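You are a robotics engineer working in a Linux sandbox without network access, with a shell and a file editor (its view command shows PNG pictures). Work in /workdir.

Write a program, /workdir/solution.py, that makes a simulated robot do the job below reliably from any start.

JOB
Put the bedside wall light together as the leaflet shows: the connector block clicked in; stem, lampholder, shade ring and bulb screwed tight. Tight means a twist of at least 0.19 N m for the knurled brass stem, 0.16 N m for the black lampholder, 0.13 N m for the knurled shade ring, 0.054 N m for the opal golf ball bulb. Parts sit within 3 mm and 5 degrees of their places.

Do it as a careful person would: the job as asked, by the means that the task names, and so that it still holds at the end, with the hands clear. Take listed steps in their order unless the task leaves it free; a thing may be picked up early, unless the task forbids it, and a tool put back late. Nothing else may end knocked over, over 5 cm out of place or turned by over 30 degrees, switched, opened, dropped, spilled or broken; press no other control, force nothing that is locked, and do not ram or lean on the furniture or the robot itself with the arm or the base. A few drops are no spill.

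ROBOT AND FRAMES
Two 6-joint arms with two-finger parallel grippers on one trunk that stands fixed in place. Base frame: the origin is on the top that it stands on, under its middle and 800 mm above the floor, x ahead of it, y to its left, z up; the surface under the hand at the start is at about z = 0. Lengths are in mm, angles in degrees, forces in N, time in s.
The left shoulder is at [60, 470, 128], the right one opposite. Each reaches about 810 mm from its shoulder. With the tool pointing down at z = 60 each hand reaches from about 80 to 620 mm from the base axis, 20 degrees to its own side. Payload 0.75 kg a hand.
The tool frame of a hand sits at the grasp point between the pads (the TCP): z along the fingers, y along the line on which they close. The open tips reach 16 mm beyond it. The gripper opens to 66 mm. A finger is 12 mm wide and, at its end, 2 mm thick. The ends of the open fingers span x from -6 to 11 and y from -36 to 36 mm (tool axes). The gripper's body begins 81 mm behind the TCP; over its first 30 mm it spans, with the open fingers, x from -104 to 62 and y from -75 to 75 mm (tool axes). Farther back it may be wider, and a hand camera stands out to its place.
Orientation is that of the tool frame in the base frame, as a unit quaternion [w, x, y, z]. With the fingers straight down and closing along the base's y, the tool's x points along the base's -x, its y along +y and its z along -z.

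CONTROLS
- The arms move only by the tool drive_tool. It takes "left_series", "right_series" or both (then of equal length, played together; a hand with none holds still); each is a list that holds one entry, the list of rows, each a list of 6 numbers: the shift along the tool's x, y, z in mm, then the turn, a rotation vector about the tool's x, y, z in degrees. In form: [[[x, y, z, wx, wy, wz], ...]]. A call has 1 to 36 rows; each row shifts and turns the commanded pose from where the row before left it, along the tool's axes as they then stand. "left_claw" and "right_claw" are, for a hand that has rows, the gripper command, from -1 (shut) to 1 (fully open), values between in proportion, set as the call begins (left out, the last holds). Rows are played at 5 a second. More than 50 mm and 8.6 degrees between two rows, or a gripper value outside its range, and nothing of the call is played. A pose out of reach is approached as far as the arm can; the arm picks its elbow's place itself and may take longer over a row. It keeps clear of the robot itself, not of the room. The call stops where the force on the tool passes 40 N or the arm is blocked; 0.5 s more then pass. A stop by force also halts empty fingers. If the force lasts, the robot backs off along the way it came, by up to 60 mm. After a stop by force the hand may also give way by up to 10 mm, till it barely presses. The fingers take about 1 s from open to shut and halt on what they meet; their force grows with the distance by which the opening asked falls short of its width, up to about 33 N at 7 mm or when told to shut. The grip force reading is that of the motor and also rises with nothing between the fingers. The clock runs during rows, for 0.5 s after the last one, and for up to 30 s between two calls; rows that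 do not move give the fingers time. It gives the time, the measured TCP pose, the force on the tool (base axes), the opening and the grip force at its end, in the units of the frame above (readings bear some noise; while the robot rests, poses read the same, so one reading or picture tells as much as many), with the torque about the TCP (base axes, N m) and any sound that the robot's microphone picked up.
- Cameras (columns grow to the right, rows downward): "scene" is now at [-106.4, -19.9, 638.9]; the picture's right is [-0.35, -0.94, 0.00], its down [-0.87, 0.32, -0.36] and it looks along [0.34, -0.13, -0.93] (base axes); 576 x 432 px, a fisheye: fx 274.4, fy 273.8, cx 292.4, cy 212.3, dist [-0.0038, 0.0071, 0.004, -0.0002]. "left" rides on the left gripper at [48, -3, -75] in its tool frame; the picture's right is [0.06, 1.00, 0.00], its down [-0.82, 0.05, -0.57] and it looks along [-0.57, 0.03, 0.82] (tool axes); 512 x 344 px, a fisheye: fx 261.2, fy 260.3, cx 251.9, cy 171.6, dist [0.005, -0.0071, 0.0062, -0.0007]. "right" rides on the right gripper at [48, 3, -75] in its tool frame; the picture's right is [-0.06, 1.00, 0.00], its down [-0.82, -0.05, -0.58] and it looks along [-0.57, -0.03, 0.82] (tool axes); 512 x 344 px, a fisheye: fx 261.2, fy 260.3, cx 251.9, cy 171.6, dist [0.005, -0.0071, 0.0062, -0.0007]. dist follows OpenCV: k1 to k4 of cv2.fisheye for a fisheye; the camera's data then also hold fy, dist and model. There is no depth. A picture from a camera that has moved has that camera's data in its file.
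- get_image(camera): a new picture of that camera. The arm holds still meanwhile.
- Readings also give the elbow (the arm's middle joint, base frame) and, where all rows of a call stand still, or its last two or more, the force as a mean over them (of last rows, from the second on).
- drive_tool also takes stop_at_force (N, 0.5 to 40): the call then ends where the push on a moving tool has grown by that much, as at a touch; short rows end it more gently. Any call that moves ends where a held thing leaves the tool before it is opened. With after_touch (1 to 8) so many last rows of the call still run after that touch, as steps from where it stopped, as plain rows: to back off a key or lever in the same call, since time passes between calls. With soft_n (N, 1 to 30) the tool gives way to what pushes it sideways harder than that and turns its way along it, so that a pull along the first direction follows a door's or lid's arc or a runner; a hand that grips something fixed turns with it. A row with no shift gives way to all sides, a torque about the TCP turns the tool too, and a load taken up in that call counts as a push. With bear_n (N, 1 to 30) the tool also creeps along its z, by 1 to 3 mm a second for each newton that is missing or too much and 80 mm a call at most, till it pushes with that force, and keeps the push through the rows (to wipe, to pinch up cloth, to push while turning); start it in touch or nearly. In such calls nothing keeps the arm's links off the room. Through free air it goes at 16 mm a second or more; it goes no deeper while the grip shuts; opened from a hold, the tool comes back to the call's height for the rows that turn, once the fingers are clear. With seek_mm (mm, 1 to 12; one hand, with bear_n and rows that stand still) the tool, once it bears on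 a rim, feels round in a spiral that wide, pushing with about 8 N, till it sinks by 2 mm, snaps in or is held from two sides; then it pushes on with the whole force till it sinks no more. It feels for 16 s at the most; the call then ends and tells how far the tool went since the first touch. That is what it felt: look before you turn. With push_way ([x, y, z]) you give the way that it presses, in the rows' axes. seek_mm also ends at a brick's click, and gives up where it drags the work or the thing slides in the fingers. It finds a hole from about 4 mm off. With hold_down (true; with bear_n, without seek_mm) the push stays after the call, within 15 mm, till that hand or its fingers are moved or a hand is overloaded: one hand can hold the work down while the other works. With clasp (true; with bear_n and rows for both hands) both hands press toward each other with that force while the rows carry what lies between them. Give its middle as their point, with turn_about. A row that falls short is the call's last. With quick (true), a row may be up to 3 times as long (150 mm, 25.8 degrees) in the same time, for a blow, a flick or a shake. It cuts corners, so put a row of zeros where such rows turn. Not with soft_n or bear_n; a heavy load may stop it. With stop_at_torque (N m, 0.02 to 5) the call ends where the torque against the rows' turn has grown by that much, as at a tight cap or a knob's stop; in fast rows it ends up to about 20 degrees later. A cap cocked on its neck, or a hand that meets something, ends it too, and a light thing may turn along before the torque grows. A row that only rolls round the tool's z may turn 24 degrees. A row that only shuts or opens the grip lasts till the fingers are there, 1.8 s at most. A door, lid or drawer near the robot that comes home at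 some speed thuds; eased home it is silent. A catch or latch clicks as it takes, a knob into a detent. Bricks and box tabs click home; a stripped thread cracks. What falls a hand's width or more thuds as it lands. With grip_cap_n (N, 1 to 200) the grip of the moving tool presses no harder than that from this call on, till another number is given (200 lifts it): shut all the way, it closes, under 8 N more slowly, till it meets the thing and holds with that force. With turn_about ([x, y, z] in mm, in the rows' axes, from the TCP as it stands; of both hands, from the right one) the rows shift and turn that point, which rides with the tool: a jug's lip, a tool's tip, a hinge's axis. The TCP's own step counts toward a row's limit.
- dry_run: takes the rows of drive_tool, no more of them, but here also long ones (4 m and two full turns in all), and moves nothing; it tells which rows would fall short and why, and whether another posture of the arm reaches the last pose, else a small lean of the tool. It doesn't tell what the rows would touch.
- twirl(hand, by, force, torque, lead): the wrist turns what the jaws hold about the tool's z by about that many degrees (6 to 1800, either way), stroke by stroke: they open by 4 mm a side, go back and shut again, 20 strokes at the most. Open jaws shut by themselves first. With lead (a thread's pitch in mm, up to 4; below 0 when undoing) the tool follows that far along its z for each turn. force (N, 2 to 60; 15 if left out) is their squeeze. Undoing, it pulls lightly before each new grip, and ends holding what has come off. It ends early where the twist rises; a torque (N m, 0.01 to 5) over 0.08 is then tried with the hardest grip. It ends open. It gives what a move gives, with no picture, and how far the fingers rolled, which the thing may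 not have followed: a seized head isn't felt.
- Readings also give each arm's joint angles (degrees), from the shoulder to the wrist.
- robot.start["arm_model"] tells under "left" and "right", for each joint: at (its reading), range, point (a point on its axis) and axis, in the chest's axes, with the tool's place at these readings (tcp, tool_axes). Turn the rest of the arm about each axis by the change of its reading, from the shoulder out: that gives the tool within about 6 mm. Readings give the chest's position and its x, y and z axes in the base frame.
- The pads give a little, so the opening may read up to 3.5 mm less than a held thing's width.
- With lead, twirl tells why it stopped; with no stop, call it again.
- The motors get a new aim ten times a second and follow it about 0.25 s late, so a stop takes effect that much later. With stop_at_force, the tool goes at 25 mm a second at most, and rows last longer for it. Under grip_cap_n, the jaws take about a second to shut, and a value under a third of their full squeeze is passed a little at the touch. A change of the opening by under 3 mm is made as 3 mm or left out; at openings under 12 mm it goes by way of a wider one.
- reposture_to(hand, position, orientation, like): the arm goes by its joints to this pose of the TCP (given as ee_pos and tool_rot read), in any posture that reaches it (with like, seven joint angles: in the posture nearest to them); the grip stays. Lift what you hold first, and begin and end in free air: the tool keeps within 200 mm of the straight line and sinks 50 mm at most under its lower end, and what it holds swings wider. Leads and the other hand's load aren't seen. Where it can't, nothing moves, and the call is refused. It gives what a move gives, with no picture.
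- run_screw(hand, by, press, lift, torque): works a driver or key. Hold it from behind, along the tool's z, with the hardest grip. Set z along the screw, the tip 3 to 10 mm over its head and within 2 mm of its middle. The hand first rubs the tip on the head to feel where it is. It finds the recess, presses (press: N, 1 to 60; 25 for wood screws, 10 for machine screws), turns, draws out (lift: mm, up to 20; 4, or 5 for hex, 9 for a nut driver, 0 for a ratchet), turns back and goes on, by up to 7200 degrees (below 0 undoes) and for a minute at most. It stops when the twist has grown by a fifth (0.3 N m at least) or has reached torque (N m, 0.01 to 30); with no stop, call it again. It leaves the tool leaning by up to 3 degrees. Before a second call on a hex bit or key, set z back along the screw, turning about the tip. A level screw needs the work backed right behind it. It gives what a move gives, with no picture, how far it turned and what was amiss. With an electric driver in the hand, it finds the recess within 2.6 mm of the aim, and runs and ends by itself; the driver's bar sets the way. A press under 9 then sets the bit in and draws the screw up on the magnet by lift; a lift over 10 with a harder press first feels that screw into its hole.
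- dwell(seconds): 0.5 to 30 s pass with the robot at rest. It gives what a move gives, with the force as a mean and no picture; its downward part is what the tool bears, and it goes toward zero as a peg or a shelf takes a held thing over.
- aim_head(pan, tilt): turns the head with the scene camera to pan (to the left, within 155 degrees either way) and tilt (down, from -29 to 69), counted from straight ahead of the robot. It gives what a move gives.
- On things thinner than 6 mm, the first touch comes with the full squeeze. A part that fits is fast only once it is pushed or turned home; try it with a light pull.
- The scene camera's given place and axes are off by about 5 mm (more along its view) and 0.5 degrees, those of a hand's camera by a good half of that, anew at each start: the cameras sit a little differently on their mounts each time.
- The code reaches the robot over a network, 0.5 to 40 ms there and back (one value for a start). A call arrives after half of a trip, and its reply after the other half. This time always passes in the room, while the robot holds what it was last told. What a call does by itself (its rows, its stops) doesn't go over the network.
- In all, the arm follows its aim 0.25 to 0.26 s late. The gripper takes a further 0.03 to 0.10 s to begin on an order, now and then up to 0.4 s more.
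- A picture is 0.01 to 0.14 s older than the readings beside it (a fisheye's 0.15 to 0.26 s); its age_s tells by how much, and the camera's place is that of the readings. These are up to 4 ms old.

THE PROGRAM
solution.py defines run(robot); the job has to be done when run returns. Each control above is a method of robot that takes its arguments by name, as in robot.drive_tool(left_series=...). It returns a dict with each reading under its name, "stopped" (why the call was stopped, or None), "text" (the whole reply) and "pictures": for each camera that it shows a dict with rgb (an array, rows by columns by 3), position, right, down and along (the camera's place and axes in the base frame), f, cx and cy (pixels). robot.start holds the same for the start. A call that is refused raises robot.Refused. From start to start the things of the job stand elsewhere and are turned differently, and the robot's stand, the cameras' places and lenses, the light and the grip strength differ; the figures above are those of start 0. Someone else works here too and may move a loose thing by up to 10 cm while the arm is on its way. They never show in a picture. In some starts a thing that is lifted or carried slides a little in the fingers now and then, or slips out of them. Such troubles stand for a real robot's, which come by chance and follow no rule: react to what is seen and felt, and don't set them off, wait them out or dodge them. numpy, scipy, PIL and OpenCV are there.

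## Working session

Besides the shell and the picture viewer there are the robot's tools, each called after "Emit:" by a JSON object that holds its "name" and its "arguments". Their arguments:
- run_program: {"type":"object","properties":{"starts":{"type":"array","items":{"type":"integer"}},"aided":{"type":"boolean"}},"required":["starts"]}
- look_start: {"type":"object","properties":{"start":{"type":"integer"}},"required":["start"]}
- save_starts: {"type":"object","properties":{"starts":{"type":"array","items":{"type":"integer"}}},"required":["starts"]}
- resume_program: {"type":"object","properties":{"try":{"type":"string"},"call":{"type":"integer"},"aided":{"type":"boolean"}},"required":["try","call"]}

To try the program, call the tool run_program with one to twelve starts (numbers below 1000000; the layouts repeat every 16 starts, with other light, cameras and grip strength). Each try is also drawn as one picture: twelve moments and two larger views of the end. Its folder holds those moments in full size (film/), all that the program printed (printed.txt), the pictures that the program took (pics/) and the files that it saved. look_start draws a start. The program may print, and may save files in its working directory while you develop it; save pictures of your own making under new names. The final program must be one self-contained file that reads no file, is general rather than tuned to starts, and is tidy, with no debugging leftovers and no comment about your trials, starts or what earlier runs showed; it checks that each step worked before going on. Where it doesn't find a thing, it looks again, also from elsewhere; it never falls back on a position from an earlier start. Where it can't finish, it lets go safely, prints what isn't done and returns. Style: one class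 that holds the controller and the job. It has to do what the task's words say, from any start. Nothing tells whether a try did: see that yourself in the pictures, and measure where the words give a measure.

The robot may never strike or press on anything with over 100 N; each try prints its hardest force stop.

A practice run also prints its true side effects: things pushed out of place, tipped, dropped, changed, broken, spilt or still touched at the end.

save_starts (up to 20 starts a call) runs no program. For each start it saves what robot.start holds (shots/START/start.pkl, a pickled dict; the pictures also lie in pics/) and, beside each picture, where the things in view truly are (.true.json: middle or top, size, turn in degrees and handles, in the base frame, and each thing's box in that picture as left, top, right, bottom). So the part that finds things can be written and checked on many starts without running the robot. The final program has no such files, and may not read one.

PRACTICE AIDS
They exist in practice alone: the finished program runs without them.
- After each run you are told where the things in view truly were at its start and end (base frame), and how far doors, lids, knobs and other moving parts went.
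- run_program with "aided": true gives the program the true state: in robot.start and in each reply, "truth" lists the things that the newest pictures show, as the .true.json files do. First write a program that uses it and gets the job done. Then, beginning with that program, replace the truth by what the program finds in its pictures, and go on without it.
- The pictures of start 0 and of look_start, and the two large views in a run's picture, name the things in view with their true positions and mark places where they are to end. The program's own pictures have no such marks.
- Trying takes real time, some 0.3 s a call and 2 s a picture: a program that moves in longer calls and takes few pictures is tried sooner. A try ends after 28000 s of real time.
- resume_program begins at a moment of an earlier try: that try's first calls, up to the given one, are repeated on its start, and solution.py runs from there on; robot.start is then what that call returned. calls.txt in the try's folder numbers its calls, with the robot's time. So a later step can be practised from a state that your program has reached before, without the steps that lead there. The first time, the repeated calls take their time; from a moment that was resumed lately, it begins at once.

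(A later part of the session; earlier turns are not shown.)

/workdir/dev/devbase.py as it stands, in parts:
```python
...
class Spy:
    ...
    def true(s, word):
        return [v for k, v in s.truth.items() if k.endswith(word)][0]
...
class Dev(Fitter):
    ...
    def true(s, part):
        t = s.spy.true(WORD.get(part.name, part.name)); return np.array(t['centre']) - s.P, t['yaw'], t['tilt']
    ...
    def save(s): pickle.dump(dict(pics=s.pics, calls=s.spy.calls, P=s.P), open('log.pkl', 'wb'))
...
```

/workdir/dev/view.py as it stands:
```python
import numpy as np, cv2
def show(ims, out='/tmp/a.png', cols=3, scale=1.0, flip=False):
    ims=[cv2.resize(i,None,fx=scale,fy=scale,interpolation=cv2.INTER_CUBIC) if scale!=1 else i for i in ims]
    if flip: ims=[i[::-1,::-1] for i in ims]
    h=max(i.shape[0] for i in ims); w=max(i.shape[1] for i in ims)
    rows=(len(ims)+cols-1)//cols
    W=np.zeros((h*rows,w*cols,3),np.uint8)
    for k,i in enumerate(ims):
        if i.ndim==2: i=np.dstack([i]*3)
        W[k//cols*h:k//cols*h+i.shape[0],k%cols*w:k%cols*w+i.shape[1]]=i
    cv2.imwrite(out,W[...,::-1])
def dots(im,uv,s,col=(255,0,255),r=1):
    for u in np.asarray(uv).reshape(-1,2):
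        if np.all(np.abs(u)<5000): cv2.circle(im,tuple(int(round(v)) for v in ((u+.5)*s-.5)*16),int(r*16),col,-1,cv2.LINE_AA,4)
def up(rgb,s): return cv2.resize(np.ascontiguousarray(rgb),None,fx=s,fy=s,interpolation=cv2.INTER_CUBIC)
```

```bash
cd /workdir && cat src/e_room.py src/f_sight.py src/m_motion.py src/n_look.py src/o_handle.py
```

```text
# -------------------------------------------------------------------- room

# Sections of a finger: z, its span in x, and its span in y beyond half the opening.
FINGER = np.array([[17, -1.5, 9, 0, 2], [-20, -16, 17, 3, 16], [-50, -27, 27, 5, 26], [-62, -29, 29, 6, 26],
                   [-72, -25, 25, 6, 26], [-80, -17, 17, 6, 26], [-95, -17, 17, 6, 26]])


def finger_points(opening, levels, across=3, through=2):
    """Points of both fingers in the tool's frame, by side and level."""
    sections = np.array([np.interp(-np.array(levels), -FINGER[:, 0], column) for column in FINGER.T]).T
    return np.array([[[(x, side * (opening / 2 + y), z) for x in np.linspace(x0, x1, across)
                       for y in np.linspace(y0, y1, through)] for z, x0, x1, y0, y1 in sections] for side in (-1, 1)])


# Balls (x, y, z, radius) round the gripper's rail, its cameras and the wrist.
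HAND = np.array([(x, y, z, 5) for x in (-24, 0, 24) for y in np.linspace(-70, 70, 9) for z in (-86, -106)]
                + [(48, 0, -84, 14), (-50, 0, -132, 15), (-92, 0, -120, 26), (-82, 0, -138, 26),
                   (0, 0, -125, 32), (0, 0, -165, 34), (0, 0, -200, 38)])


def hand_balls(opening):
    fingers = finger_points(opening, (16.5, 10, 3, -5, -14, -24, -36, -50, -62, -74)).reshape(-1, 3)
    return np.vstack([np.c_[fingers, np.zeros(len(fingers))], HAND])


def move_balls(T, balls):
    return np.c_[apply(T, balls[:, :3]), balls[:, 3]]


def arm_balls(arm, q, hand):
    """Balls round the whole arm, in the bench's frame; hand holds those that ride with the tool."""
    tool, elbow, wrist = forward(arm, q + joint_faults(arm, q, arm.faults))
    links = np.vstack([np.linspace(wrist, elbow, 7)[1:], np.linspace(elbow, arm.shoulder, 5)[1:]])
    return move_balls(twist(arm.faults[12:18]) @ arm.base, np.vstack([move_balls(tool, hand), np.c_[links, [38] * 10]]))


def gap(balls, bodies, enough=40.):
    """The least distance between balls and bodies, or enough where it is more."""
    for solids, T in bodies:
        local = apply(inv(T), balls[:, :3])
        for solid in solids:
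            near = np.linalg.norm(local - solid.middle, axis=1) - balls[:, 3] < solid.radius + enough
            if near.any():
                enough = min(enough, np.min(solid.distance(local[near]) - balls[near, 3]))
    return enough


def cluster(balls):
    """A solid that is made of balls."""
    middle = balls[:, :3].mean(0)
    return Record(middle=middle, radius=np.max(np.linalg.norm(balls[:, :3] - middle, axis=1) + balls[:, 3]),
                  distance=lambda p: np.min(cdist(p, balls[:, :3]) - balls[:, 3], 1))


# The space round the kit's board that the arms keep out of: the table, the tools beyond
# the board's far side and ends, and the leaflet that leans there.
KEEP_OUT = [([box((-900, -900, -60), (900, 900, 0)),
              box((148, -385, 0), (400, -255, 32)), box((180, -365, 0), (400, -275, 420)),
              box((150, 240, 0), (400, 700, 260)), box((20, 385, 170), (160, 455, 245)),
              box((-20, 480, 0), (160, 700, 110)), box((-120, -760, 0), (400, -570, 190))], np.eye(4)),
            ([box((0, -250, 0), (200, 250, 340))], shift(140) @ turn(y=36))]
MAST = [lathed([(0, 0), (62, 0), (62, 110), (45, 140), (45, 700), (0, 700)])]

BACK, GAPE = 45., 16.


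# ------------------------------------------------------------ hand cameras

SCATTER = np.array([.25, .25, .25, .07, .07, .07])


def hide_fingers(picture, mount, opening, border=7):
    points = finger_points(opening, np.arange(16, -90, -6.), 2, 4)
    picture.hidden[:] = 0
    for finger in np.rint(project(picture, apply(inv(mount), points))).astype(np.int32):
        for a, b in zip(finger, finger[1:]):
            cv2.fillConvexPoly(picture.hidden, cv2.convexHull(np.vstack([a, b])), 1)
    picture.hidden = cv2.dilate(picture.hidden, cv2.getStructuringElement(cv2.MORPH_ELLIPSE, (2 * border + 1,) * 2))


def sight_bench(arm, picture, solids, others):
    """Tells where a hand's picture was taken from, and learns the arm's faults from it."""
    camera, slopes = camera_slopes(arm, picture.q)
    doubt = slopes @ arm.doubt @ slopes.T + np.diag(SCATTER ** 2)
    middle = apply(inv(camera), (0, 0, PLATE_TOP))
    lever = np.hstack([np.eye(3), np.radians(np.cross(np.eye(3), middle)).T])
    unsure = np.sqrt(np.linalg.eigvalsh(lever @ doubt @ lever.T)[-1]) * picture.focal[0] / np.linalg.norm(middle)
    root = np.linalg.cholesky(4 * doubt + np.diag(5 * SCATTER) ** 2)
    starts, reaches = [np.zeros(6)], (3, 2, 2)
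    if unsure > 2:
        edges, reaches = visible_edges(picture, solids, inv(camera), others(camera)), (8, 5, 3, 2, 2)
        trials = np.random.default_rng(0).normal(size=(2500, 6)) * .6
        trials[len(trials) // 2] = 0
        scores = edge_scores(picture, edges, np.array([inv(camera @ twist(root @ x)) for x in trials]), 2.5)
        starts = trials[np.argsort(-scores)[:3]]
    fit = max((fit_edges([(picture, solids, lambda x: inv(camera @ twist(root @ x)), others(camera @ twist(root @ x)))],
                         np.ones(6), reaches, x) for x in starts), key=lambda f: f.support)
    picture.pose, picture.sure = camera, fit.share > .45 and fit.support > 30 and fit.x @ fit.x < 9
    if picture.sure:
        weight = np.linalg.inv(root).T @ fit.evidence @ np.linalg.inv(root)
        seen = camera @ twist(root @ fit.x)
        arm.sightings.append(Record(q=picture.q, camera=seen, weight=blurred(weight, SCATTER), slopes=None))
        calibrate(arm)
        camera = true_tool(arm, picture.q) @ true_mount(arm)
        picture.pose = camera @ twist(np.linalg.solve(np.diag(SCATTER ** -2) + weight, weight @ untwist(inv(camera) @ seen)))
    return fit


class Fitter:
    """Puts the wall light together."""

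    def __init__(self, robot):
        self.robot = robot
        self.arms = [make_arm(robot.start, hand) for hand in ('left', 'right')]
        self.parts = make_parts()
        self.note(robot.start)

    # -------------------------------------------------------------- motion

    def note(self, reply):
        self.reply = reply
        for arm in self.arms:
            arm.q = read_joints(arm, reply)
            arm.opening, arm.squeeze = reply[arm.hand + '_opening'], reply[arm.hand + '_grasp_force']
            arm.force = np.array(reply[arm.hand + '_wrist_force'])
        return reply

    def send(self, arm, commands, opening=None, **options):
        """Plays commands for the joints as rows for the tool; tells whether all were played."""
        for first in range(0, len(commands), 36):
            aims = [forward(arm, q)[0] for q in [arm.command] + commands[first:first + 36]]
            call = {arm.hand + '_series': [[untwist(inv(a) @ b).tolist() for a, b in zip(aims, aims[1:])]]}
            if opening is not None:
                call[arm.hand + '_claw'] = float(np.clip(opening / 33 - 1, -1, 1))
            self.note(self.robot.drive_tool(**call, **options))
            if self.reply['stopped']:
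                arm.command = arm.q.copy()
                return False
            arm.command = commands[first:first + 36][-1]
        return True

    def follow(self, arm, path, speed=1., still=1, free=True, **options):
        """Leads the joints along a path of angles, commanding each ahead by its lag."""
        ways, here, commands = play_of(arm, arm.q, arm.command), arm.q, []
        for q in paced(arm, [arm.q] + list(path), speed):
            ways = np.clip(ways + (q - here) / .04, -1, 1)
            last, ahead, here = (commands or [arm.command])[-1], q - lag(arm, q, ways), q
            commands += paced(arm, [last, ahead], 1.55, ease=False)
        done = self.send(arm, commands + commands[-1:] * still, **options)
        if done and free:
            ways = np.where(np.abs(ways) == 1, ways, play_of(arm, arm.q, arm.command))
            arm.command = arm.command + .7 * (arm.q - lag(arm, arm.q, ways) - arm.command)
        return done

    def obstacles(self, arm, ignore=()):
        """The bodies that an arm has to keep off."""
        other = self.other(arm)
        loose = [(part.solids, part.pose) for part in self.parts
                 if part.pose is not None and part is not arm.held and not any(part is p for p in ignore)]
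        robot = [(MAST, arm.base), ([cluster(arm_balls(other, other.q, hand_balls(66)[::3]))], np.eye(4))]
        return KEEP_OUT + [(BENCH + FIXTURES, np.eye(4))] + loose + robot

    def other(self, arm):
        return self.arms[arm is self.arms[0]]

    def clearance(self, arm, path, bodies, hand):
        return gap(np.vstack([arm_balls(arm, q, hand) for q in path]), bodies)

    def route(self, arm, goal):
        """A free path to the goal: the straight one, or else one over higher or nearer places."""
        hand, bodies = hand_balls(arm.opening), self.obstacles(arm)
        if arm.held:
            hand = np.vstack([hand, move_balls(arm.grip, arm.held.balls)])
        ends = [arm.q, goal]
        wanted = min(12, self.clearance(arm, ends, bodies, hand) - 1.5)
        home = self.home(arm)

        def raised(q, height):
            lifted = motor_angles(arm, shift(z=height) @ true_tool(arm, q))
            return lifted if slack(arm, lifted) > -5 else q - (0, height / 8, 0, 0, 0, 0)

        def level(height):
            return [raised(q, max(0, height - true_tool(arm, q)[2, 3])) for q in ends]

        vias = [[]] + [level(height) for height in (90, 120, 160, 200, 250)]
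        vias += [[a, mix * home + (1 - mix) * (a + b) / 2, b] for mix in (.3, .6, 1) for a, b in vias[1::2]]
        for via in vias:
            path = [arm.q] + via + [goal]
            if self.clearance(arm, paced(arm, path, .6, ease=False), bodies, hand) > wanted:
                return path[1:]
        return None

    def home(self, arm):
        return backward(arm, pose((70, 260 * arm.side, 230), rot((0, 0, -60 * arm.side)) @ DOWN))

    def travel(self, arm, goal):
        path = self.route(arm, goal)
        return path is not None and self.follow(arm, path, .7 if arm.held else 1.2)

    def spread(self, arm, opening, **options):
        self.send(arm, [arm.command] * 5, opening, **options)

    def settle(self, arm, goal, within=.7, tries=6, point=(0, 0, 0)):
        """Corrects the tool's pose till a point that rides with it is where the goal has it."""
        for _ in range(tries):
            miss = apply(self.tool(arm), point) - apply(goal, point)
            if np.linalg.norm(miss * (1, 1, .6)) < within:
                break
            self.follow(arm, [motor_angles(arm, goal)], .5)

    def tool(self, arm):
        return true_tool(arm, arm.q)

    def slide(self, arm, goal, speed=.3, **options):
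        return self.follow(arm, line(arm, self.tool(arm), goal), speed, **options)

    # -------------------------------------------------------------- seeing

    def bodies_seen(self, camera, but=None):
        """The parts that may hide something, in a camera's frame."""
        return [(part.solids, inv(camera) @ part.pose) for part in self.parts
                if part.pose is not None and part is not but]

    def snap(self, arm):
        """A picture from a hand, with the place that it was taken from."""
        picture = develop(self.robot.get_image(camera=arm.hand)['pictures'][arm.hand])
        picture.q = backward(arm, picture.given @ inv(arm.mount))
        hide_fingers(picture, true_mount(arm), arm.opening)
        if arm.held:
            arm.held.pose = true_tool(arm, picture.q) @ arm.grip
        sight_bench(arm, picture, BENCH, self.bodies_seen)
        return picture

    def viewpoint(self, arm, point, distance, yaws=None, tilts=(0, 15, 30, 45)):
        """The handiest free posture in which the hand's camera sees the point clear of the fingers."""
        home = heading(apply(arm.base, arm.shoulder) - point)
        hand, bodies, choices = hand_balls(66), self.obstacles(arm), []
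        for yaw, tilt in product(range(-180, 180, 30) if yaws is None else yaws, tilts):
            T = turn(z=home) @ turn(y=tilt) @ turn(z=yaw - home) @ pose(R=DOWN)
            T[:3, 3] = point - apply(T @ arm.mount, distance * unit((0, -.35, 1)))
            q = motor_angles(arm, T)
            if slack(arm, q) > 3:
                choices.append((tilt / 10 + abs(q[5] - arm.q[5]) / 60 + abs(q[3]) / 40, len(choices), q))
        return next((q for _, _, q in sorted(choices) if self.clearance(arm, [q], bodies, hand) > 15), None)

    def learn_arm(self, arm):
        """Looks at the pattress from several sides, which tells how the arm differs from its readings."""
        for yaw, tilts in ((0, (15, 30)), (-70, (0, 10, 20)), (70, (30, 40)), (140, (10, 25)), (30, (45, 35)),
                           (90, (0, 10, 20))):
            q = self.viewpoint(arm, np.array([0, 0, PLATE_TOP]), 190, [-arm.side * yaw], tilts)
            if q is not None and self.travel(arm, q):
                self.snap(arm)

    def fit_part(self, part, picture, T, spread, reaches=(5, 3, 2, 2)):
        view = inv(picture.pose)
        fit = fit_edges([(picture, part.solids, lambda x: view @ nudged(part, T, x),
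                          self.bodies_seen(picture.pose, part) + [([PATTRESS], view)])], spread, reaches)
        fit.pose = squared(part, nudged(part, T, fit.x))
        return fit

    def measure_held(self, arm):
        """Finds how the held part sits in the fingers; tells whether it does."""
        part, picture = arm.held, self.snap(arm)
        view = inv(true_mount(arm))
        fit = fit_edges([(picture, part.solids, lambda x: view @ nudged(part, arm.grip, x), ())],
                        (2, 1, 2, 2, 4, 2), (6, 4, 3, 2, 2))
        arm.grip = nudged(part, arm.grip, fit.x)
        part.pose = self.tool(arm) @ arm.grip
        return fit

    # ------------------------------------------------------------ handling

    def reach_cost(self, arm, part, T, hold, rise):
        """How awkward it is to have the hand on the part at T; None where that can't be done."""
        tool = T @ hold.tool
        if tool[2, 2] > .1:
            return None
        poses = [tool, tool @ shift(z=-BACK), shift(z=rise) @ tool, tool @ shift(z=-BACK / 2)]
        path = []
        for p in poses:
            path.append(motor_angles(arm, p))
            if slack(arm, path[-1]) < 1 or abs(path[-1][3]) > 100 or np.abs(path[-1] - path[0]).max() > 40:
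                return None
        bodies = self.obstacles(arm, [part])
        balls = np.array([arm_balls(arm, q, hand_balls(min(hold.width + GAPE, 66))) for q in path])
        tips = np.linalg.norm(balls[0, :, :3] - tool[:3, 3], axis=1) < 28
        near, far = gap(np.vstack(balls[:, tips]), bodies, 8), gap(np.vstack(balls[:, ~tips]), bodies, 20)
        if near < 1.5 or far < 3:
            return None
        least = min(slack(arm, q) for q in path)
        return (8 - near) / 6 + (20 - far) / 6 + max(0, 15 - least) / 4 + abs(path[0][3]) / 45 + abs(path[0][5]) / 120

    def best_hold(self, arm, part, T, hold, rise):
        costs = [(self.reach_cost(arm, part, T @ spin, hold, rise), i) for i, spin in enumerate(part.spins)]
        cost, i = min(((c, i) for c, i in costs if c is not None), default=(None, 0))
        return cost, T @ part.spins[i]

    def plan(self, part, source, target, holds, rise):
        """The best arm and hold to take a part from one pose to another, or None."""
        best = None
        for arm, hold in product(self.arms, sorted(holds, key=lambda h: h.cost)):
            if best and hold.cost > best.cost:
                continue
            take, start = self.best_hold(arm, part, source, hold, 30)
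            put, end = self.best_hold(arm, part, target, hold, rise) if take is not None else (None, None)
            if put is not None and (best is None or take + put + hold.cost < best.cost):
                best = Record(arm=arm, hold=hold, start=start, end=end, cost=take + put + hold.cost)
        return best

    def pick(self, part, plan):
        arm, hold = plan.arm, plan.hold
        self.travel(arm, motor_angles(arm, plan.start @ hold.tool @ shift(z=-BACK)))
        fit = self.fit_part(part, self.snap(arm), part.pose, (4, 4, 1, 2, 2, 6))
        part.pose = fit.pose
        start = min((fit.pose @ spin for spin in part.spins), key=lambda T: np.linalg.norm(T - plan.start))
        if len(part.spins) > 2:
            start = pose(start[:3, 3], swing(plan.start[:3, 2], start[:3, 2]) @ plan.start[:3, :3])
        tool = start @ hold.tool
        self.spread(arm, min(hold.width + GAPE, 66))
        self.slide(arm, tool @ shift(z=-22))
        self.settle(arm, tool @ shift(z=-22), 1.2)
        self.slide(arm, shift(z=.7) @ tool, .15)
        self.settle(arm, tool, 1., 3)
        self.send(arm, [arm.command] * 8, 0, grip_cap_n=part.squeeze)
        arm.held, arm.grip = part, inv(self.tool(arm)) @ start
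        self.slide(arm, shift(z=30) @ self.tool(arm), .25)
        return fit

    def hover(self, arm, T, within=.5):
        """Brings the held part to a pose."""
        self.settle(arm, T @ inv(arm.grip), within, 8, arm.grip[:3, 3])

    def let_go(self, arm, width):
        part = arm.held
        part.pose = self.tool(arm) @ arm.grip
        self.spread(arm, min(width + GAPE, 66), grip_cap_n=200)
        arm.held = None
        self.slide(arm, self.tool(arm) @ shift(z=-BACK))
        self.spread(arm, 66)
```

```bash
cd /workdir && cat dev/devbase.py dev/x4.py dev/lib.py dev/cal.py
```

```text
import pickle, time
np.set_printoptions(precision=2, suppress=True, linewidth=200)
class Spy:
    def __init__(s, robot):
        s.r = robot; s.start = robot.start; s.Refused = robot.Refused; s.calls = []; s.truth = {}; s.see(robot.start)
    def see(s, r):
        t = r.get('truth') or []
        for x in (t['things'] if isinstance(t, dict) else t): s.truth[x['name']] = x
    def __getattr__(s, name):
        def call(**k):
            r = getattr(s.r, name)(**k); s.see(r)
            if name == 'get_image': s.last = r['pictures'][k['camera']]
            s.calls.append((name, k, {a: b for a, b in r.items() if a != 'pictures'}))
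            return r
        return call
    def true(s, word):
        return [v for k, v in s.truth.items() if k.endswith(word)][0]
def tool_at(p, yaw=0., tilt=0., toward=0.):
    """yaw about vertical, then the hand leans by tilt toward heading `toward`."""
    return pose(p, rot(tilt * np.array([-np.sin(np.radians(toward)), np.cos(np.radians(toward)), 0])) @ rot((0, 0, yaw)) @ DOWN)
WORD = {'brass cover': 'cover', 'lampholder': 'black lampholder', 'shade ring': 'ring', 'shade': 'dish shade'}
class Dev(Fitter):
    def __init__(s, robot):
        s.spy = Spy(robot); Fitter.__init__(s, s.spy); s.pics = []; s.t0 = time.time(); s.out = open('log.txt', 'w')
        s.P = np.array(s.spy.true('pattress')['centre']) * (1, 1, 0) if s.spy.truth else None
    def say(s, *a): print('%.0f' % s.reply['time'], *a, file=s.out, flush=True)
    def true(s, part):
        t = s.spy.true(WORD.get(part.name, part.name)); return np.array(t['centre']) - s.P, t['yaw'], t['tilt']
    def snap(s, arm):
        p = Fitter.snap(s, arm); s.pics.append(Record(png=cv2.imencode('.png', s.spy.last['rgb'])[1], data={k: v for k, v in s.spy.last.items() if k != 'rgb'}, n=len(s.spy.calls), hand=arm.hand, pose=p.pose, q=p.q, opening=arm.opening, mount=true_mount(arm), held=arm.held and arm.held.name, grip=arm.grip, poses={x.name: x.pose for x in s.parts}, truth=dict(s.spy.truth))); return p
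    def state(s, arm, tag):
        r = s.reply; T = s.tool(arm); h = arm.hand; extra = ''
        if arm.held: H = T @ arm.grip; extra = 'part %s tilt %.1f' % (H[:3, 3], angle_between(H[:3, 2], UP))
        heard = [l for l in r['text'].split('\n') if not l.startswith(('left', 'right', 'time', 'chest', 'head', 'truth'))]
        s.say(tag, h[0], T[:3, 3], extra, 'o %.1f g %.0f' % (arm.opening, arm.squeeze), 'F', arm.force, 'Mz', r[h + '_moment'][2], ' '.join(heard)[:400])
    def boot(s):
        for a in s.arms: a.base = shift(*-s.P)
        for p in s.parts: s.guess(p)
        for a in s.arms: s.travel(a, s.home(a))
        for a in s.arms: s.learn_arm(a); s.travel(a, s.home(a)); s.say(a.hand, len(a.sightings), a.faults)
    def guess(s, p):
        c, yaw, tilt = s.true(p); p.pose = shift(*c) @ turn(z=yaw) @ turn(y=tilt) @ shift(*-p.middle)
    def locate(s, p):
        s.guess(p); c, yaw, tilt = s.true(p); a = s.arms[int(c[1] + s.P[1] < -20)]
        s.travel(s.other(a), s.home(s.other(a))); s.travel(a, s.viewpoint(a, c, 170)); pic = s.snap(a); s.guess(p); c, yaw, tilt = s.true(p)
        if tilt > 3:
            C = [shift(*c) @ turn(z=h) @ turn(y=tilt) @ shift(*-p.middle) for h in range(0, 360, 8)]; V = inv(pic.pose)
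            p.pose = max(C, key=lambda T: edge_scores(pic, visible_edges(pic, p.solids, V @ T), (V @ T)[None])[0])
        f = s.fit_part(p, pic, p.pose, (3, 3, 1, 2, 2, 6)); p.pose = f.pose; s.say('located', p.name, f.x, '%.2f' % f.share); return a
    def check(s, arm, p, tag=''):
        s.snap(arm); s.say('  truth', tag, p.name, *s.true(p))
    def save(s): pickle.dump(dict(pics=s.pics, calls=s.spy.calls, P=s.P), open('log.pkl', 'wb'))
    def carry(s, p, target, holds, rise):
        a = s.locate(p); t = time.process_time()
        for b in s.arms: s.travel(b, s.home(b)) if b is not a else 0
        plan = s.plan(p, p.pose, target, holds, rise); s.say('plan', p.name, plan and (plan.arm.hand, plan.hold.tilt, round(plan.cost, 1)), '%.1fs' % (time.process_time() - t))
        if plan.arm is not a: s.travel(a, s.home(a))
        a = plan.arm; f = s.pick(p, plan); s.state(a, 'picked %s %.2f' % (f.x, f.share))
        f = s.measure_held(a); s.say('held', f.x, '%.2f %d' % (f.share, f.count), 'truth', *s.true(p), 'mine', apply(p.pose, p.middle))
        s.say('travel', s.travel(a, motor_angles(a, shift(z=rise) @ plan.end @ inv(a.grip))))
        f = s.measure_held(a); s.say('held', f.x, '%.2f %d' % (f.share, f.count), 'truth', *s.true(p), 'mine', apply(p.pose, p.middle))
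        return a, plan
    def lower(s, a, T, **k): s.slide(a, T @ inv(a.grip), .1, free=False, still=2, **k)
    def rolled(s, a, q, by):
        return q + np.r_[0, 0, 0, 0, 0, a.sense * by]
    def stroke(s, a, p, by, drop, grip, stop, tag=''):
        """one stroke from where the hand is"""
        s.send(a, [a.command] * 7, 0, grip_cap_n=grip); q0 = a.q.copy()
        goal = s.rolled(a, motor_angles(a, shift(z=-drop) @ s.tool(a)), by)
        s.follow(a, [goal], 1.4, still=3, free=False, stop_at_torque=stop)
        s.state(a, 'stroke %s %.0f' % (tag, a.sense * (a.q[5] - q0[5]))); return bool(s.reply['stopped'])
    def upright(s, a, z, roll, xy=(0, 0)):
        q = motor_angles(a, pose((*xy, z), DOWN)); q[5] = a.sense * roll; return q
    def screw(s, a, p, width, pitch, grip, stop, n, height):
        for i in range(n):
            if i:
                s.spread(a, min(66, width + 10)); s.snap(a); c, yaw, tilt = s.true(p); s.say('   truth', c, yaw, tilt, s.spy.true('pattress')['centre'], s.spy.true('pattress')['tilt'])
                z = c[2] - p.middle[2] + height + 10; s.follow(a, [s.upright(a, z, -165, c[:2])], 1.5); s.settle(a, true_tool(a, s.upright(a, z, -165, c[:2])), .8)
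            if s.stroke(a, p, 330, pitch + (3 if i == 0 else .5), grip, stop): return True
    def tighten(s, a, p, grip, upto, step=1.):
        s.send(a, [a.command] * 7, 0, grip_cap_n=grip); q0 = a.q[5]
        for i in range(40):
            s.send(a, [s.rolled(a, a.command, step)] * 4); m = -s.reply[a.hand + '_moment'][2]
            s.say('   tight', '%.2f' % (a.sense * (a.q[5] - q0)), '%.2f' % (a.sense * (a.command[5] - a.q[5])), m, s.reply.get('heard', ''))
            if abs(m) > upto: break
    def insert(s, a, plan, p, above, to):
        z = (shift(z=above) @ p.seat @ plan.hold.tool)[2, 3]
        s.follow(a, [s.upright(a, z + 6, -165)]); f = s.measure_held(a); s.say('held', f.x, '%.2f %d' % (f.share, f.count))
        H = true_tool(a, s.upright(a, z, -165)) @ a.grip; T = pose((0, 0, p.seat[2, 3] + above), H[:3, :3])
        s.hover(a, T); s.state(a, 'hover'); s.check(a, p)
        s.lower(a, shift(z=to - above) @ T); s.state(a, 'down'); s.check(a, p)
    def drop_on(s, p, rise, above, width, over=2):
        a, plan = s.carry(p, p.seat, p.holds, rise)
        s.hover(a, shift(z=above) @ plan.end); s.state(a, 'hover'); s.check(a, p)
        s.lower(a, shift(z=-over) @ plan.end); s.state(a, 'down'); s.check(a, p)
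        if p.name == 'connector block': s.send(a, [a.command] * 10, bear_n=25); s.state(a, 'bear')
        s.let_go(a, width); s.check(a, p)
    def stand(s, p, width):
        a, plan = s.carry(p, shift(-100, 60, 12), p.holds, 25)
        s.hover(a, shift(z=6) @ plan.end); s.lower(a, shift(z=-1) @ plan.end); s.state(a, 'down'); s.let_go(a, width); s.check(a, p)
def run(robot):
    f = Dev(robot)
    try:
        f.boot(); block, cover, stem, cup, holder, shade, ring, bulb = f.parts
        axial = lambda p: [h for h in p.holds if h.tilt == 0][:1]
        f.drop_on(block, 42, 8, 18); f.drop_on(cover, 42, 20, 56)
        f.stand(stem, 25)
        a, plan = f.carry(stem, stem.seat, axial(stem), 25); f.insert(a, plan, stem, 16, 5)
        f.screw(a, stem, 25, 1, 15, .12, 12, 24); f.tighten(a, stem, 200, .3); f.let_go(a, 25); f.check(a, stem); stem.pose = stem.seat
        f.drop_on(cup, 30, 19, 44)
        f.stand(holder, 27)
        a, plan = f.carry(holder, holder.seat, axial(holder), 28); f.insert(a, plan, holder, 18, 5)
        f.screw(a, holder, 27, 1, 15, .12, 14, 34); f.tighten(a, holder, 200, .25); f.let_go(a, 27); f.check(a, holder); holder.pose = holder.seat
        f.drop_on(shade, 45, 35, 2)
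    finally: f.save()
import sys, pickle, glob, json, time
sys.path.insert(0,'/workdir/dev')
open('/tmp/all.py','w').write(''.join(open(f).read() for f in sorted(glob.glob('/workdir/src/[a-y]_*.py'))))
exec(compile(open('/tmp/all.py').read(),'/tmp/all.py','exec'))
from view import *
np.set_printoptions(precision=2,suppress=True,linewidth=170)
def draw(im,pic,solids,T,s,others=(),col=(255,0,255),r=.8):
    e=visible_edges(pic,solids,T,others)
    if len(e): dots(im,project(pic,apply(T,e[:,:3])),s,col,r)
def qmat(q): return Rotation.from_quat([q[1],q[2],q[3],q[0]]).as_matrix()
def fit_dims(make,d,items,iters=6,spread=(10,10,10,4,4,4),reach=3,prior=3.,verbose=True,basis=None):
    """items: list of [pic,T,others]; T is refined in place within spread. make(d)->solids"""
    d=np.array(d,float); d0=d.copy(); n=len(d); spread=np.array(spread,float)
    for it in range(iters):
        S=make(d); H=np.eye(n)/prior**2; g=(d0-d)/prior**2; sh=[]
        Sd=[make(d+1e-3*k) for k in np.eye(n)]
        for item in items:
            pic,T,oth=item
            f=fit_edges([(pic,S,lambda x:T@twist(x),oth)],spread,reaches=(reach,2)); T=item[1]=T@twist(f.x); sh.append(f.share)
            eye=inv(T)[:3,3]; e=np.vstack([s.edges(eye) for s in S]); P=apply(T,e[:,:3])
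            ok=shown(pic,project(pic,P))&in_sight(P,[(S,T)]+list(oth))
            E=[np.vstack([s.edges(eye) for s in SS]) for SS in Sd]
            if any(len(x)!=len(e) for x in E) or ok.sum()<8: continue
            e=e[ok]; at,nn=marks(pic,move_edges(T,e)); o,c=find_edges(pic,at,nn,e[:,9:],reach)
            A=np.array([np.sum((project(pic,apply(T,x[ok,:3]))-at)*nn,1)*1e3 for x in E]+[np.sum((project(pic,apply(T@twist(x),e[:,:3]))-at)*nn,1)*100 for x in .01*np.eye(6)]).T
            w=c/(1+(o/(reach/2))**2)**2*(np.abs(A).max(1)<30); M=A.T@(A*w[:,None]); v=A.T@(w*o); K=M[:n,n:]@np.linalg.inv(M[n:,n:]+np.diag(spread**-2))
            H+=M[:n,:n]-K@M[n:,:n]; g+=v[:n]-K@v[n:]
        d=d+np.linalg.solve(H,g)
    if verbose: print(d,'sd',np.sqrt(np.diag(np.linalg.inv(H))),'share',np.mean(sh).round(2),np.min(sh).round(2))
    return d
def crop(pic,centre,half,n=300,gamma=.7,draws=()):
    """upright pinhole crop about a bench point"""
    c=apply(inv(pic.pose),centre); z=unit(c); x=unit(np.cross(z,pic.pose[2,:3]+1e-3*np.array([0,1,0]))); y=np.cross(z,x); g=np.linspace(-half,half,n); u,v=np.meshgrid(g,g)
    im=(255*(cv2.remap(pic.rgb,project(pic,c+u[...,None]*x+v[...,None]*y).astype(np.float32),None,cv2.INTER_CUBIC).clip(0,255)/255)**gamma).astype(np.uint8)
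    for S,T,*oth in draws:
        T=inv(pic.pose)@T; P=apply(T,visible_edges(pic,S,T,*oth)[:,:3]); P=P*(np.linalg.norm(c)/(P@z))[:,None]
        dots(im,(np.c_[P@x,P@y]/half+1)*(n-1)/2,1,(255,0,255),.9)
    return im
def fit_shape(make,d,groups,iters=8,reach=3,prior=2.,spread=(5,5,5,4,4,4)):
    """groups: [T_bench, pictures]; shared dims d"""
    d=np.array(d,float)+.013; d0=d.copy(); n=len(d); spread=np.array(spread,float)
    for it in range(iters):
        S=make(d); H=np.eye(n)/prior**2; g=(d0-d)/prior**2; sh=[]; Sd=[make(d+1e-3*k) for k in np.eye(n)]
        for item in groups:
            T0=item[0]
            f=fit_edges([(p,S,lambda x,p=p:inv(p.pose)@T0@twist(x),()) for p in item[1]],spread,reaches=(reach,2) if it else (8,6,4,3)); item[0]=T0@twist(f.x); sh.append(f.share)
            M=np.zeros((n+6,n+6)); v=np.zeros(n+6)
            for pic in item[1]:
                T=inv(pic.pose)@item[0]; eye=inv(T)[:3,3]; e=np.vstack([s.edges(eye) for s in S]); P=apply(T,e[:,:3])
                ok=shown(pic,project(pic,P))&in_sight(P,[(S,T)]); E=[np.vstack([s.edges(eye) for s in SS]) for SS in Sd]
                if any(len(x)!=len(e) for x in E) or ok.sum()<8: continue
                e=e[ok]; at,nn=marks(pic,move_edges(T,e)); o,c=find_edges(pic,at,nn,e[:,9:],reach)
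                A=np.array([np.sum((project(pic,apply(T,x[ok,:3]))-at)*nn,1)*1e3 for x in E]+[np.sum((project(pic,apply(T@twist(x),e[:,:3]))-at)*nn,1)*100 for x in .01*np.eye(6)]).T
                w=c/(1+(o/(reach/2))**2)**2*(np.abs(A).max(1)<30); M+=A.T@(A*w[:,None]); v+=A.T@(w*o)
            K=M[:n,n:]@np.linalg.inv(M[n:,n:]+np.diag(spread**-2)); H+=M[:n,:n]-K@M[n:,:n]; g+=v[:n]-K@v[n:]
        d=d+np.linalg.solve(H,g)
    print(d,'sd',np.sqrt(np.diag(np.linalg.inv(H))),'share',np.round(sh,2))
    for T,_ in groups: print('   at',T[:3,3],'tilt %.1f'%angle_between(T[:3,2],UP),'head %.0f'%heading(T[:3,2]))
    return d
from PIL import Image
def load_run(run):
    D=pickle.load(open(f'/workdir/runs/{run}/log.pkl','rb'))
    for r in D['pics']:
        b=f'/workdir/runs/{run}/pics/{r.n:03d}_{r.hand}'; r.file=b
    return D
def load_pic(r):
    if hasattr(r,'png'): d=dict(r.data); d['rgb']=cv2.imdecode(r.png,1)
    else: d=json.load(open(r.file+'.json')); d['rgb']=np.array(Image.open(r.file+'.png').convert('RGB'))
    p=develop(d); p.pose=r.pose
    if r.hand!='scene': p.q=r.q; hide_fingers(p,r.mount,r.opening)
    return p
PARTS={p.name:p for p in make_parts()}
def overlay(r,names=None,s=1.5,gamma=.6):
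    p=load_pic(r); im=up((255*(p.rgb/255)**gamma).astype(np.uint8),s)
    for n,T in r.poses.items():
        if T is not None and (names is None or n in names): draw(im,p,PARTS[n].solids,inv(p.pose)@T,s)
    cv2.drawContours(im,[(c*s).astype(np.int32) for c in cv2.findContours(p.hidden,1,1)[0]],-1,(0,255,0),1)
    im=np.ascontiguousarray(im[::-1,::-1]) if r.hand!='scene' else im; cv2.putText(im,str(r.n),(5,20),0,.6,(255,255,0),2); return im
exec(open('/workdir/dev/lib.py').read())
def calib(run,verbose=False):
    D=pickle.load(open(f'/workdir/runs/{run}/log.pkl','rb')); A={h:make_arm(D['start'],h) for h in('left','right')}; out=[]
    for a in A.values(): a.base=shift(*-D['P'])
    for e in D['pics']:
        if e['hand']=='scene': continue
        a=A[e['hand']]; pic=develop(e['data']); pic.q=backward(a,pic.given@inv(a.mount)); pic.opening=e['opening'][e['hand']=='right']
        hide_fingers(pic,true_mount(a),pic.opening); t=time.time(); pre=true_tool(a,pic.q)@true_mount(a)
        f=sight_bench(a,pic,BENCH,lambda c:()); pic.tag=e['tag']; pic.hand=e['hand']; out.append(pic)
        if verbose: print(e['hand'][0],e['tag'][:5],f.count,'%.2f'%f.share,pic.sure,'%.1f'%(f.x@f.x),untwist(inv(pre)@pic.pose),'%.2fs'%(time.time()-t))
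    for a in A.values():
        for s in a.sightings: s.slopes=None
        calibrate(a); print(a.faults,'\n  sd',np.sqrt(np.diag(a.doubt)))
    return D,A,out
if __name__=='__main__':
    R={}
    for run in ('007_start0','007_start4'):
        D,A,out=calib(run,run[-1]=='0'); R[run]=(A,out,D['truth'],D['P'])
    pickle.dump(R,open('/tmp/cal.pkl','wb'))
```

View /workdir/start0/pics/000_scene.png

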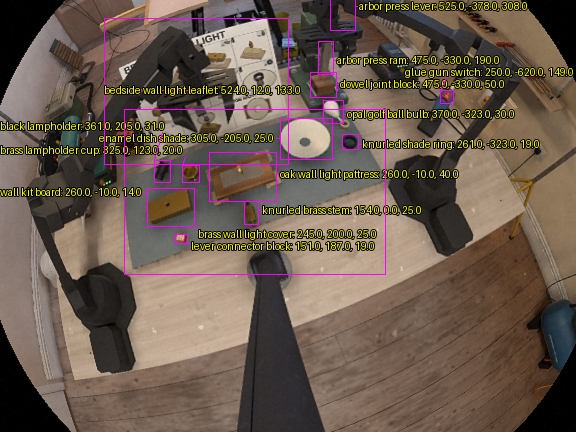

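```bash
cd /workdir && cat dev/view.py && python3 - <<'E'
import json,glob,numpy as np
np.set_printoptions(precision=0,suppress=True,linewidth=200)
for s in range(15):
    T={}
    for f in glob.glob(f'shots/{s}/pics/*.true.json'):
        t=json.load(open(f)); t=t['things'] if isinstance(t,dict) else t
        for x in t: T[x['name']]=x
    P=np.array([v for k,v in T.items() if k.endswith('pattress')][0]['centre'])*(1,1,0)
    o=[]
    for w in ('connector block','cover','stem','cup','black lampholder','dish shade','ring','bulb'):
        v=[v for k,v in T.items() if k.endswith(w)]
        o.append('%s/%d'%(','.join('%d'%c for c in np.array(v[0]['centre'])-P),v[0]['tilt']) if v else '-')
    print(s,P[:2],' | '.join(o))
print(T[[k for k in T if k.endswith('bulb')][0]])
E
```

```text
import numpy as np, cv2
def show(ims, out='/tmp/a.png', cols=3, scale=1.0, flip=False):
    ims=[cv2.resize(i,None,fx=scale,fy=scale,interpolation=cv2.INTER_CUBIC) if scale!=1 else i for i in ims]
    if flip: ims=[i[::-1,::-1] for i in ims]
    h=max(i.shape[0] for i in ims); w=max(i.shape[1] for i in ims)
    rows=(len(ims)+cols-1)//cols
    W=np.zeros((h*rows,w*cols,3),np.uint8)
    for k,i in enumerate(ims):
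        if i.ndim==2: i=np.dstack([i]*3)
        W[k//cols*h:k//cols*h+i.shape[0],k%cols*w:k%cols*w+i.shape[1]]=i
    cv2.imwrite(out,W[...,::-1])
def dots(im,uv,s,col=(255,0,255),r=1):
    for u in np.asarray(uv).reshape(-1,2):
        if np.all(np.abs(u)<5000): cv2.circle(im,tuple(int(round(v)) for v in ((u+.5)*s-.5)*16),int(r*16),col,-1,cv2.LINE_AA,4)
def up(rgb,s): return cv2.resize(np.ascontiguousarray(rgb),None,fx=s,fy=s,interpolation=cv2.INTER_CUBIC)
0 [260. -10.] -109,197,19/0 | -15,210,25/0 | -106,10,25/90 | 65,133,20/0 | 101,215,31/102 | 45,-195,25/0 | 1,-313,19/0 | 110,-313,30/75
1 [310. -60.] -73,272,19/0 | -15,210,25/0 | -74,215,25/90 | 104,-9,20/0 | 104,216,31/102 | 45,-195,25/0 | -82,-89,19/0 | 7,-318,30/72
2 [310. -60.] -99,48,19/0 | -15,210,25/0 | -91,253,25/90 | 88,64,20/0 | 115,255,31/102 | 45,-195,25/0 | -72,-153,19/0 | 101,-331,30/72
3 [260. -10.] -88,279,19/0 | -3,170,25/0 | -71,215,25/90 | 75,160,20/0 | 97,219,31/102 | 45,-195,25/0 | -80,-160,19/0 | 135,-320,35/93
4 [260. -10.] -84,25,19/0 | 8,217,25/0 | -85,235,40/0 | 104,-37,20/0 | 6,108,31/103 | 45,-195,25/0 | -117,-152,19/0 | 133,-321,36/95
5 [310.  90.] -104,97,19/0 | -4,195,25/0 | -81,181,25/90 | 67,127,20/0 | 119,260,31/102 | 45,-195,25/0 | -80,-160,19/0 | 134,-485,18/72
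6 [260. -10.] -102,31,19/0 | -15,210,25/0 | -76,-23,25/90 | 107,102,20/0 | 64,209,31/102 | 45,-195,25/0 | -144,-143,17/33 | 130,-365,35/92
7 [260. -10.] -77,-45,19/0 | -7,247,25/0 | -98,215,25/90 | -7,124,20/0 | 85,-47,31/102 | 45,-195,25/0 | -146,-147,16/28 | 32,-306,30/72
8 [310.  40.] -100,183,19/0 | -15,210,25/0 | -73,43,25/90 | 100,18,20/0 | 61,238,31/102 | 45,-195,25/0 | -114,-151,19/0 | 0,-359,27/60
9 [310.  40.] -74,27,19/0 | 40,150,25/0 | -74,96,25/90 | 98,33,20/0 | 117,220,31/102 | 45,-195,25/0 | -117,-150,19/0 | 15,-338,35/90
10 [260. -10.] -89,120,19/0 | -15,210,25/0 | -80,285,24/90 | 94,-19,20/0 | 111,79,31/102 | 45,-195,25/0 | -115,-145,19/0 | 104,-346,30/72
11 [310.  40.] -21,267,19/0 | -3,172,25/0 | -83,100,24/90 | 118,165,20/0 | 82,249,31/102 | 45,-195,25/0 | -67,-128,19/0 | 11,-351,30/72
12 [260. -10.] -96,29,19/0 | 105,52,25/0 | -89,289,25/90 | -35,186,20/0 | 106,251,31/102 | 28,-181,25/0 | -131,-135,19/0 | 131,-312,29/71
13 [310.  90.] -97,283,19/0 | -5,193,25/0 | -89,213,25/90 | 88,9,20/0 | 87,186,31/102 | 45,-195,25/0 | -94,-89,19/0 | 23,-503,18/72
14 [260. -10.] -83,249,19/0 | -15,210,25/0 | -92,68,25/90 | 112,152,20/0 | 75,-37,31/102 | 45,-195,25/0 | -107,-123,19/0 | 97,-357,27/62
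{'name': 'opal golf ball bulb', 'centre': [357.0, -367.0, 27.0], 'size': [45.0, 45.0, 76.0], 'yaw': -152.0, 'tilt': 62, 'foot_top_z': [-18.0, 72.0], 'box': [-26, 53, 7, 98]}
```

```bash
cd /workdir && python3 - <<'E'
exec(open('dev/lib.py').read())
ims=[]
for run in ('007_start0','007_start4'):
    D=pickle.load(open(f'runs/{run}/log.pkl','rb'))
    for e in D['pics']:
        if e['hand']=='scene':
            print({k:v for k,v in e['data'].items() if k!='rgb'})
            ims.append(cv2.resize(e['data']['rgb'][60:330,60:520],None,fx=2.6,fy=2.6,interpolation=cv2.INTER_CUBIC))
Image.fromarray(np.vstack(ims)).save('/tmp/a.png')
E
```

```text
{'position': array([-91.7,  -0.1, 648.4]), 'right': array([-0., -1.,  0.]), 'down': array([-0.87,  0.  , -0.5 ]), 'along': array([ 0.5 , -0.  , -0.87]), 'f': 274.4, 'cx': 292.4, 'cy': 212.3, 'fy': 273.8, 'dist': array([-0.  ,  0.01,  0.  , -0.  ]), 'model': 'fisheye', 'age_s': 0.179}
{'position': array([-91.7,  -0.1, 648.4]), 'right': array([-0., -1.,  0.]), 'down': array([-0.87,  0.  , -0.5 ]), 'along': array([ 0.5 , -0.  , -0.87]), 'f': 274.4, 'cx': 292.4, 'cy': 212.3, 'fy': 273.8, 'dist': array([-0.  ,  0.01,  0.  , -0.  ]), 'model': 'fisheye', 'age_s': 0.213}
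```

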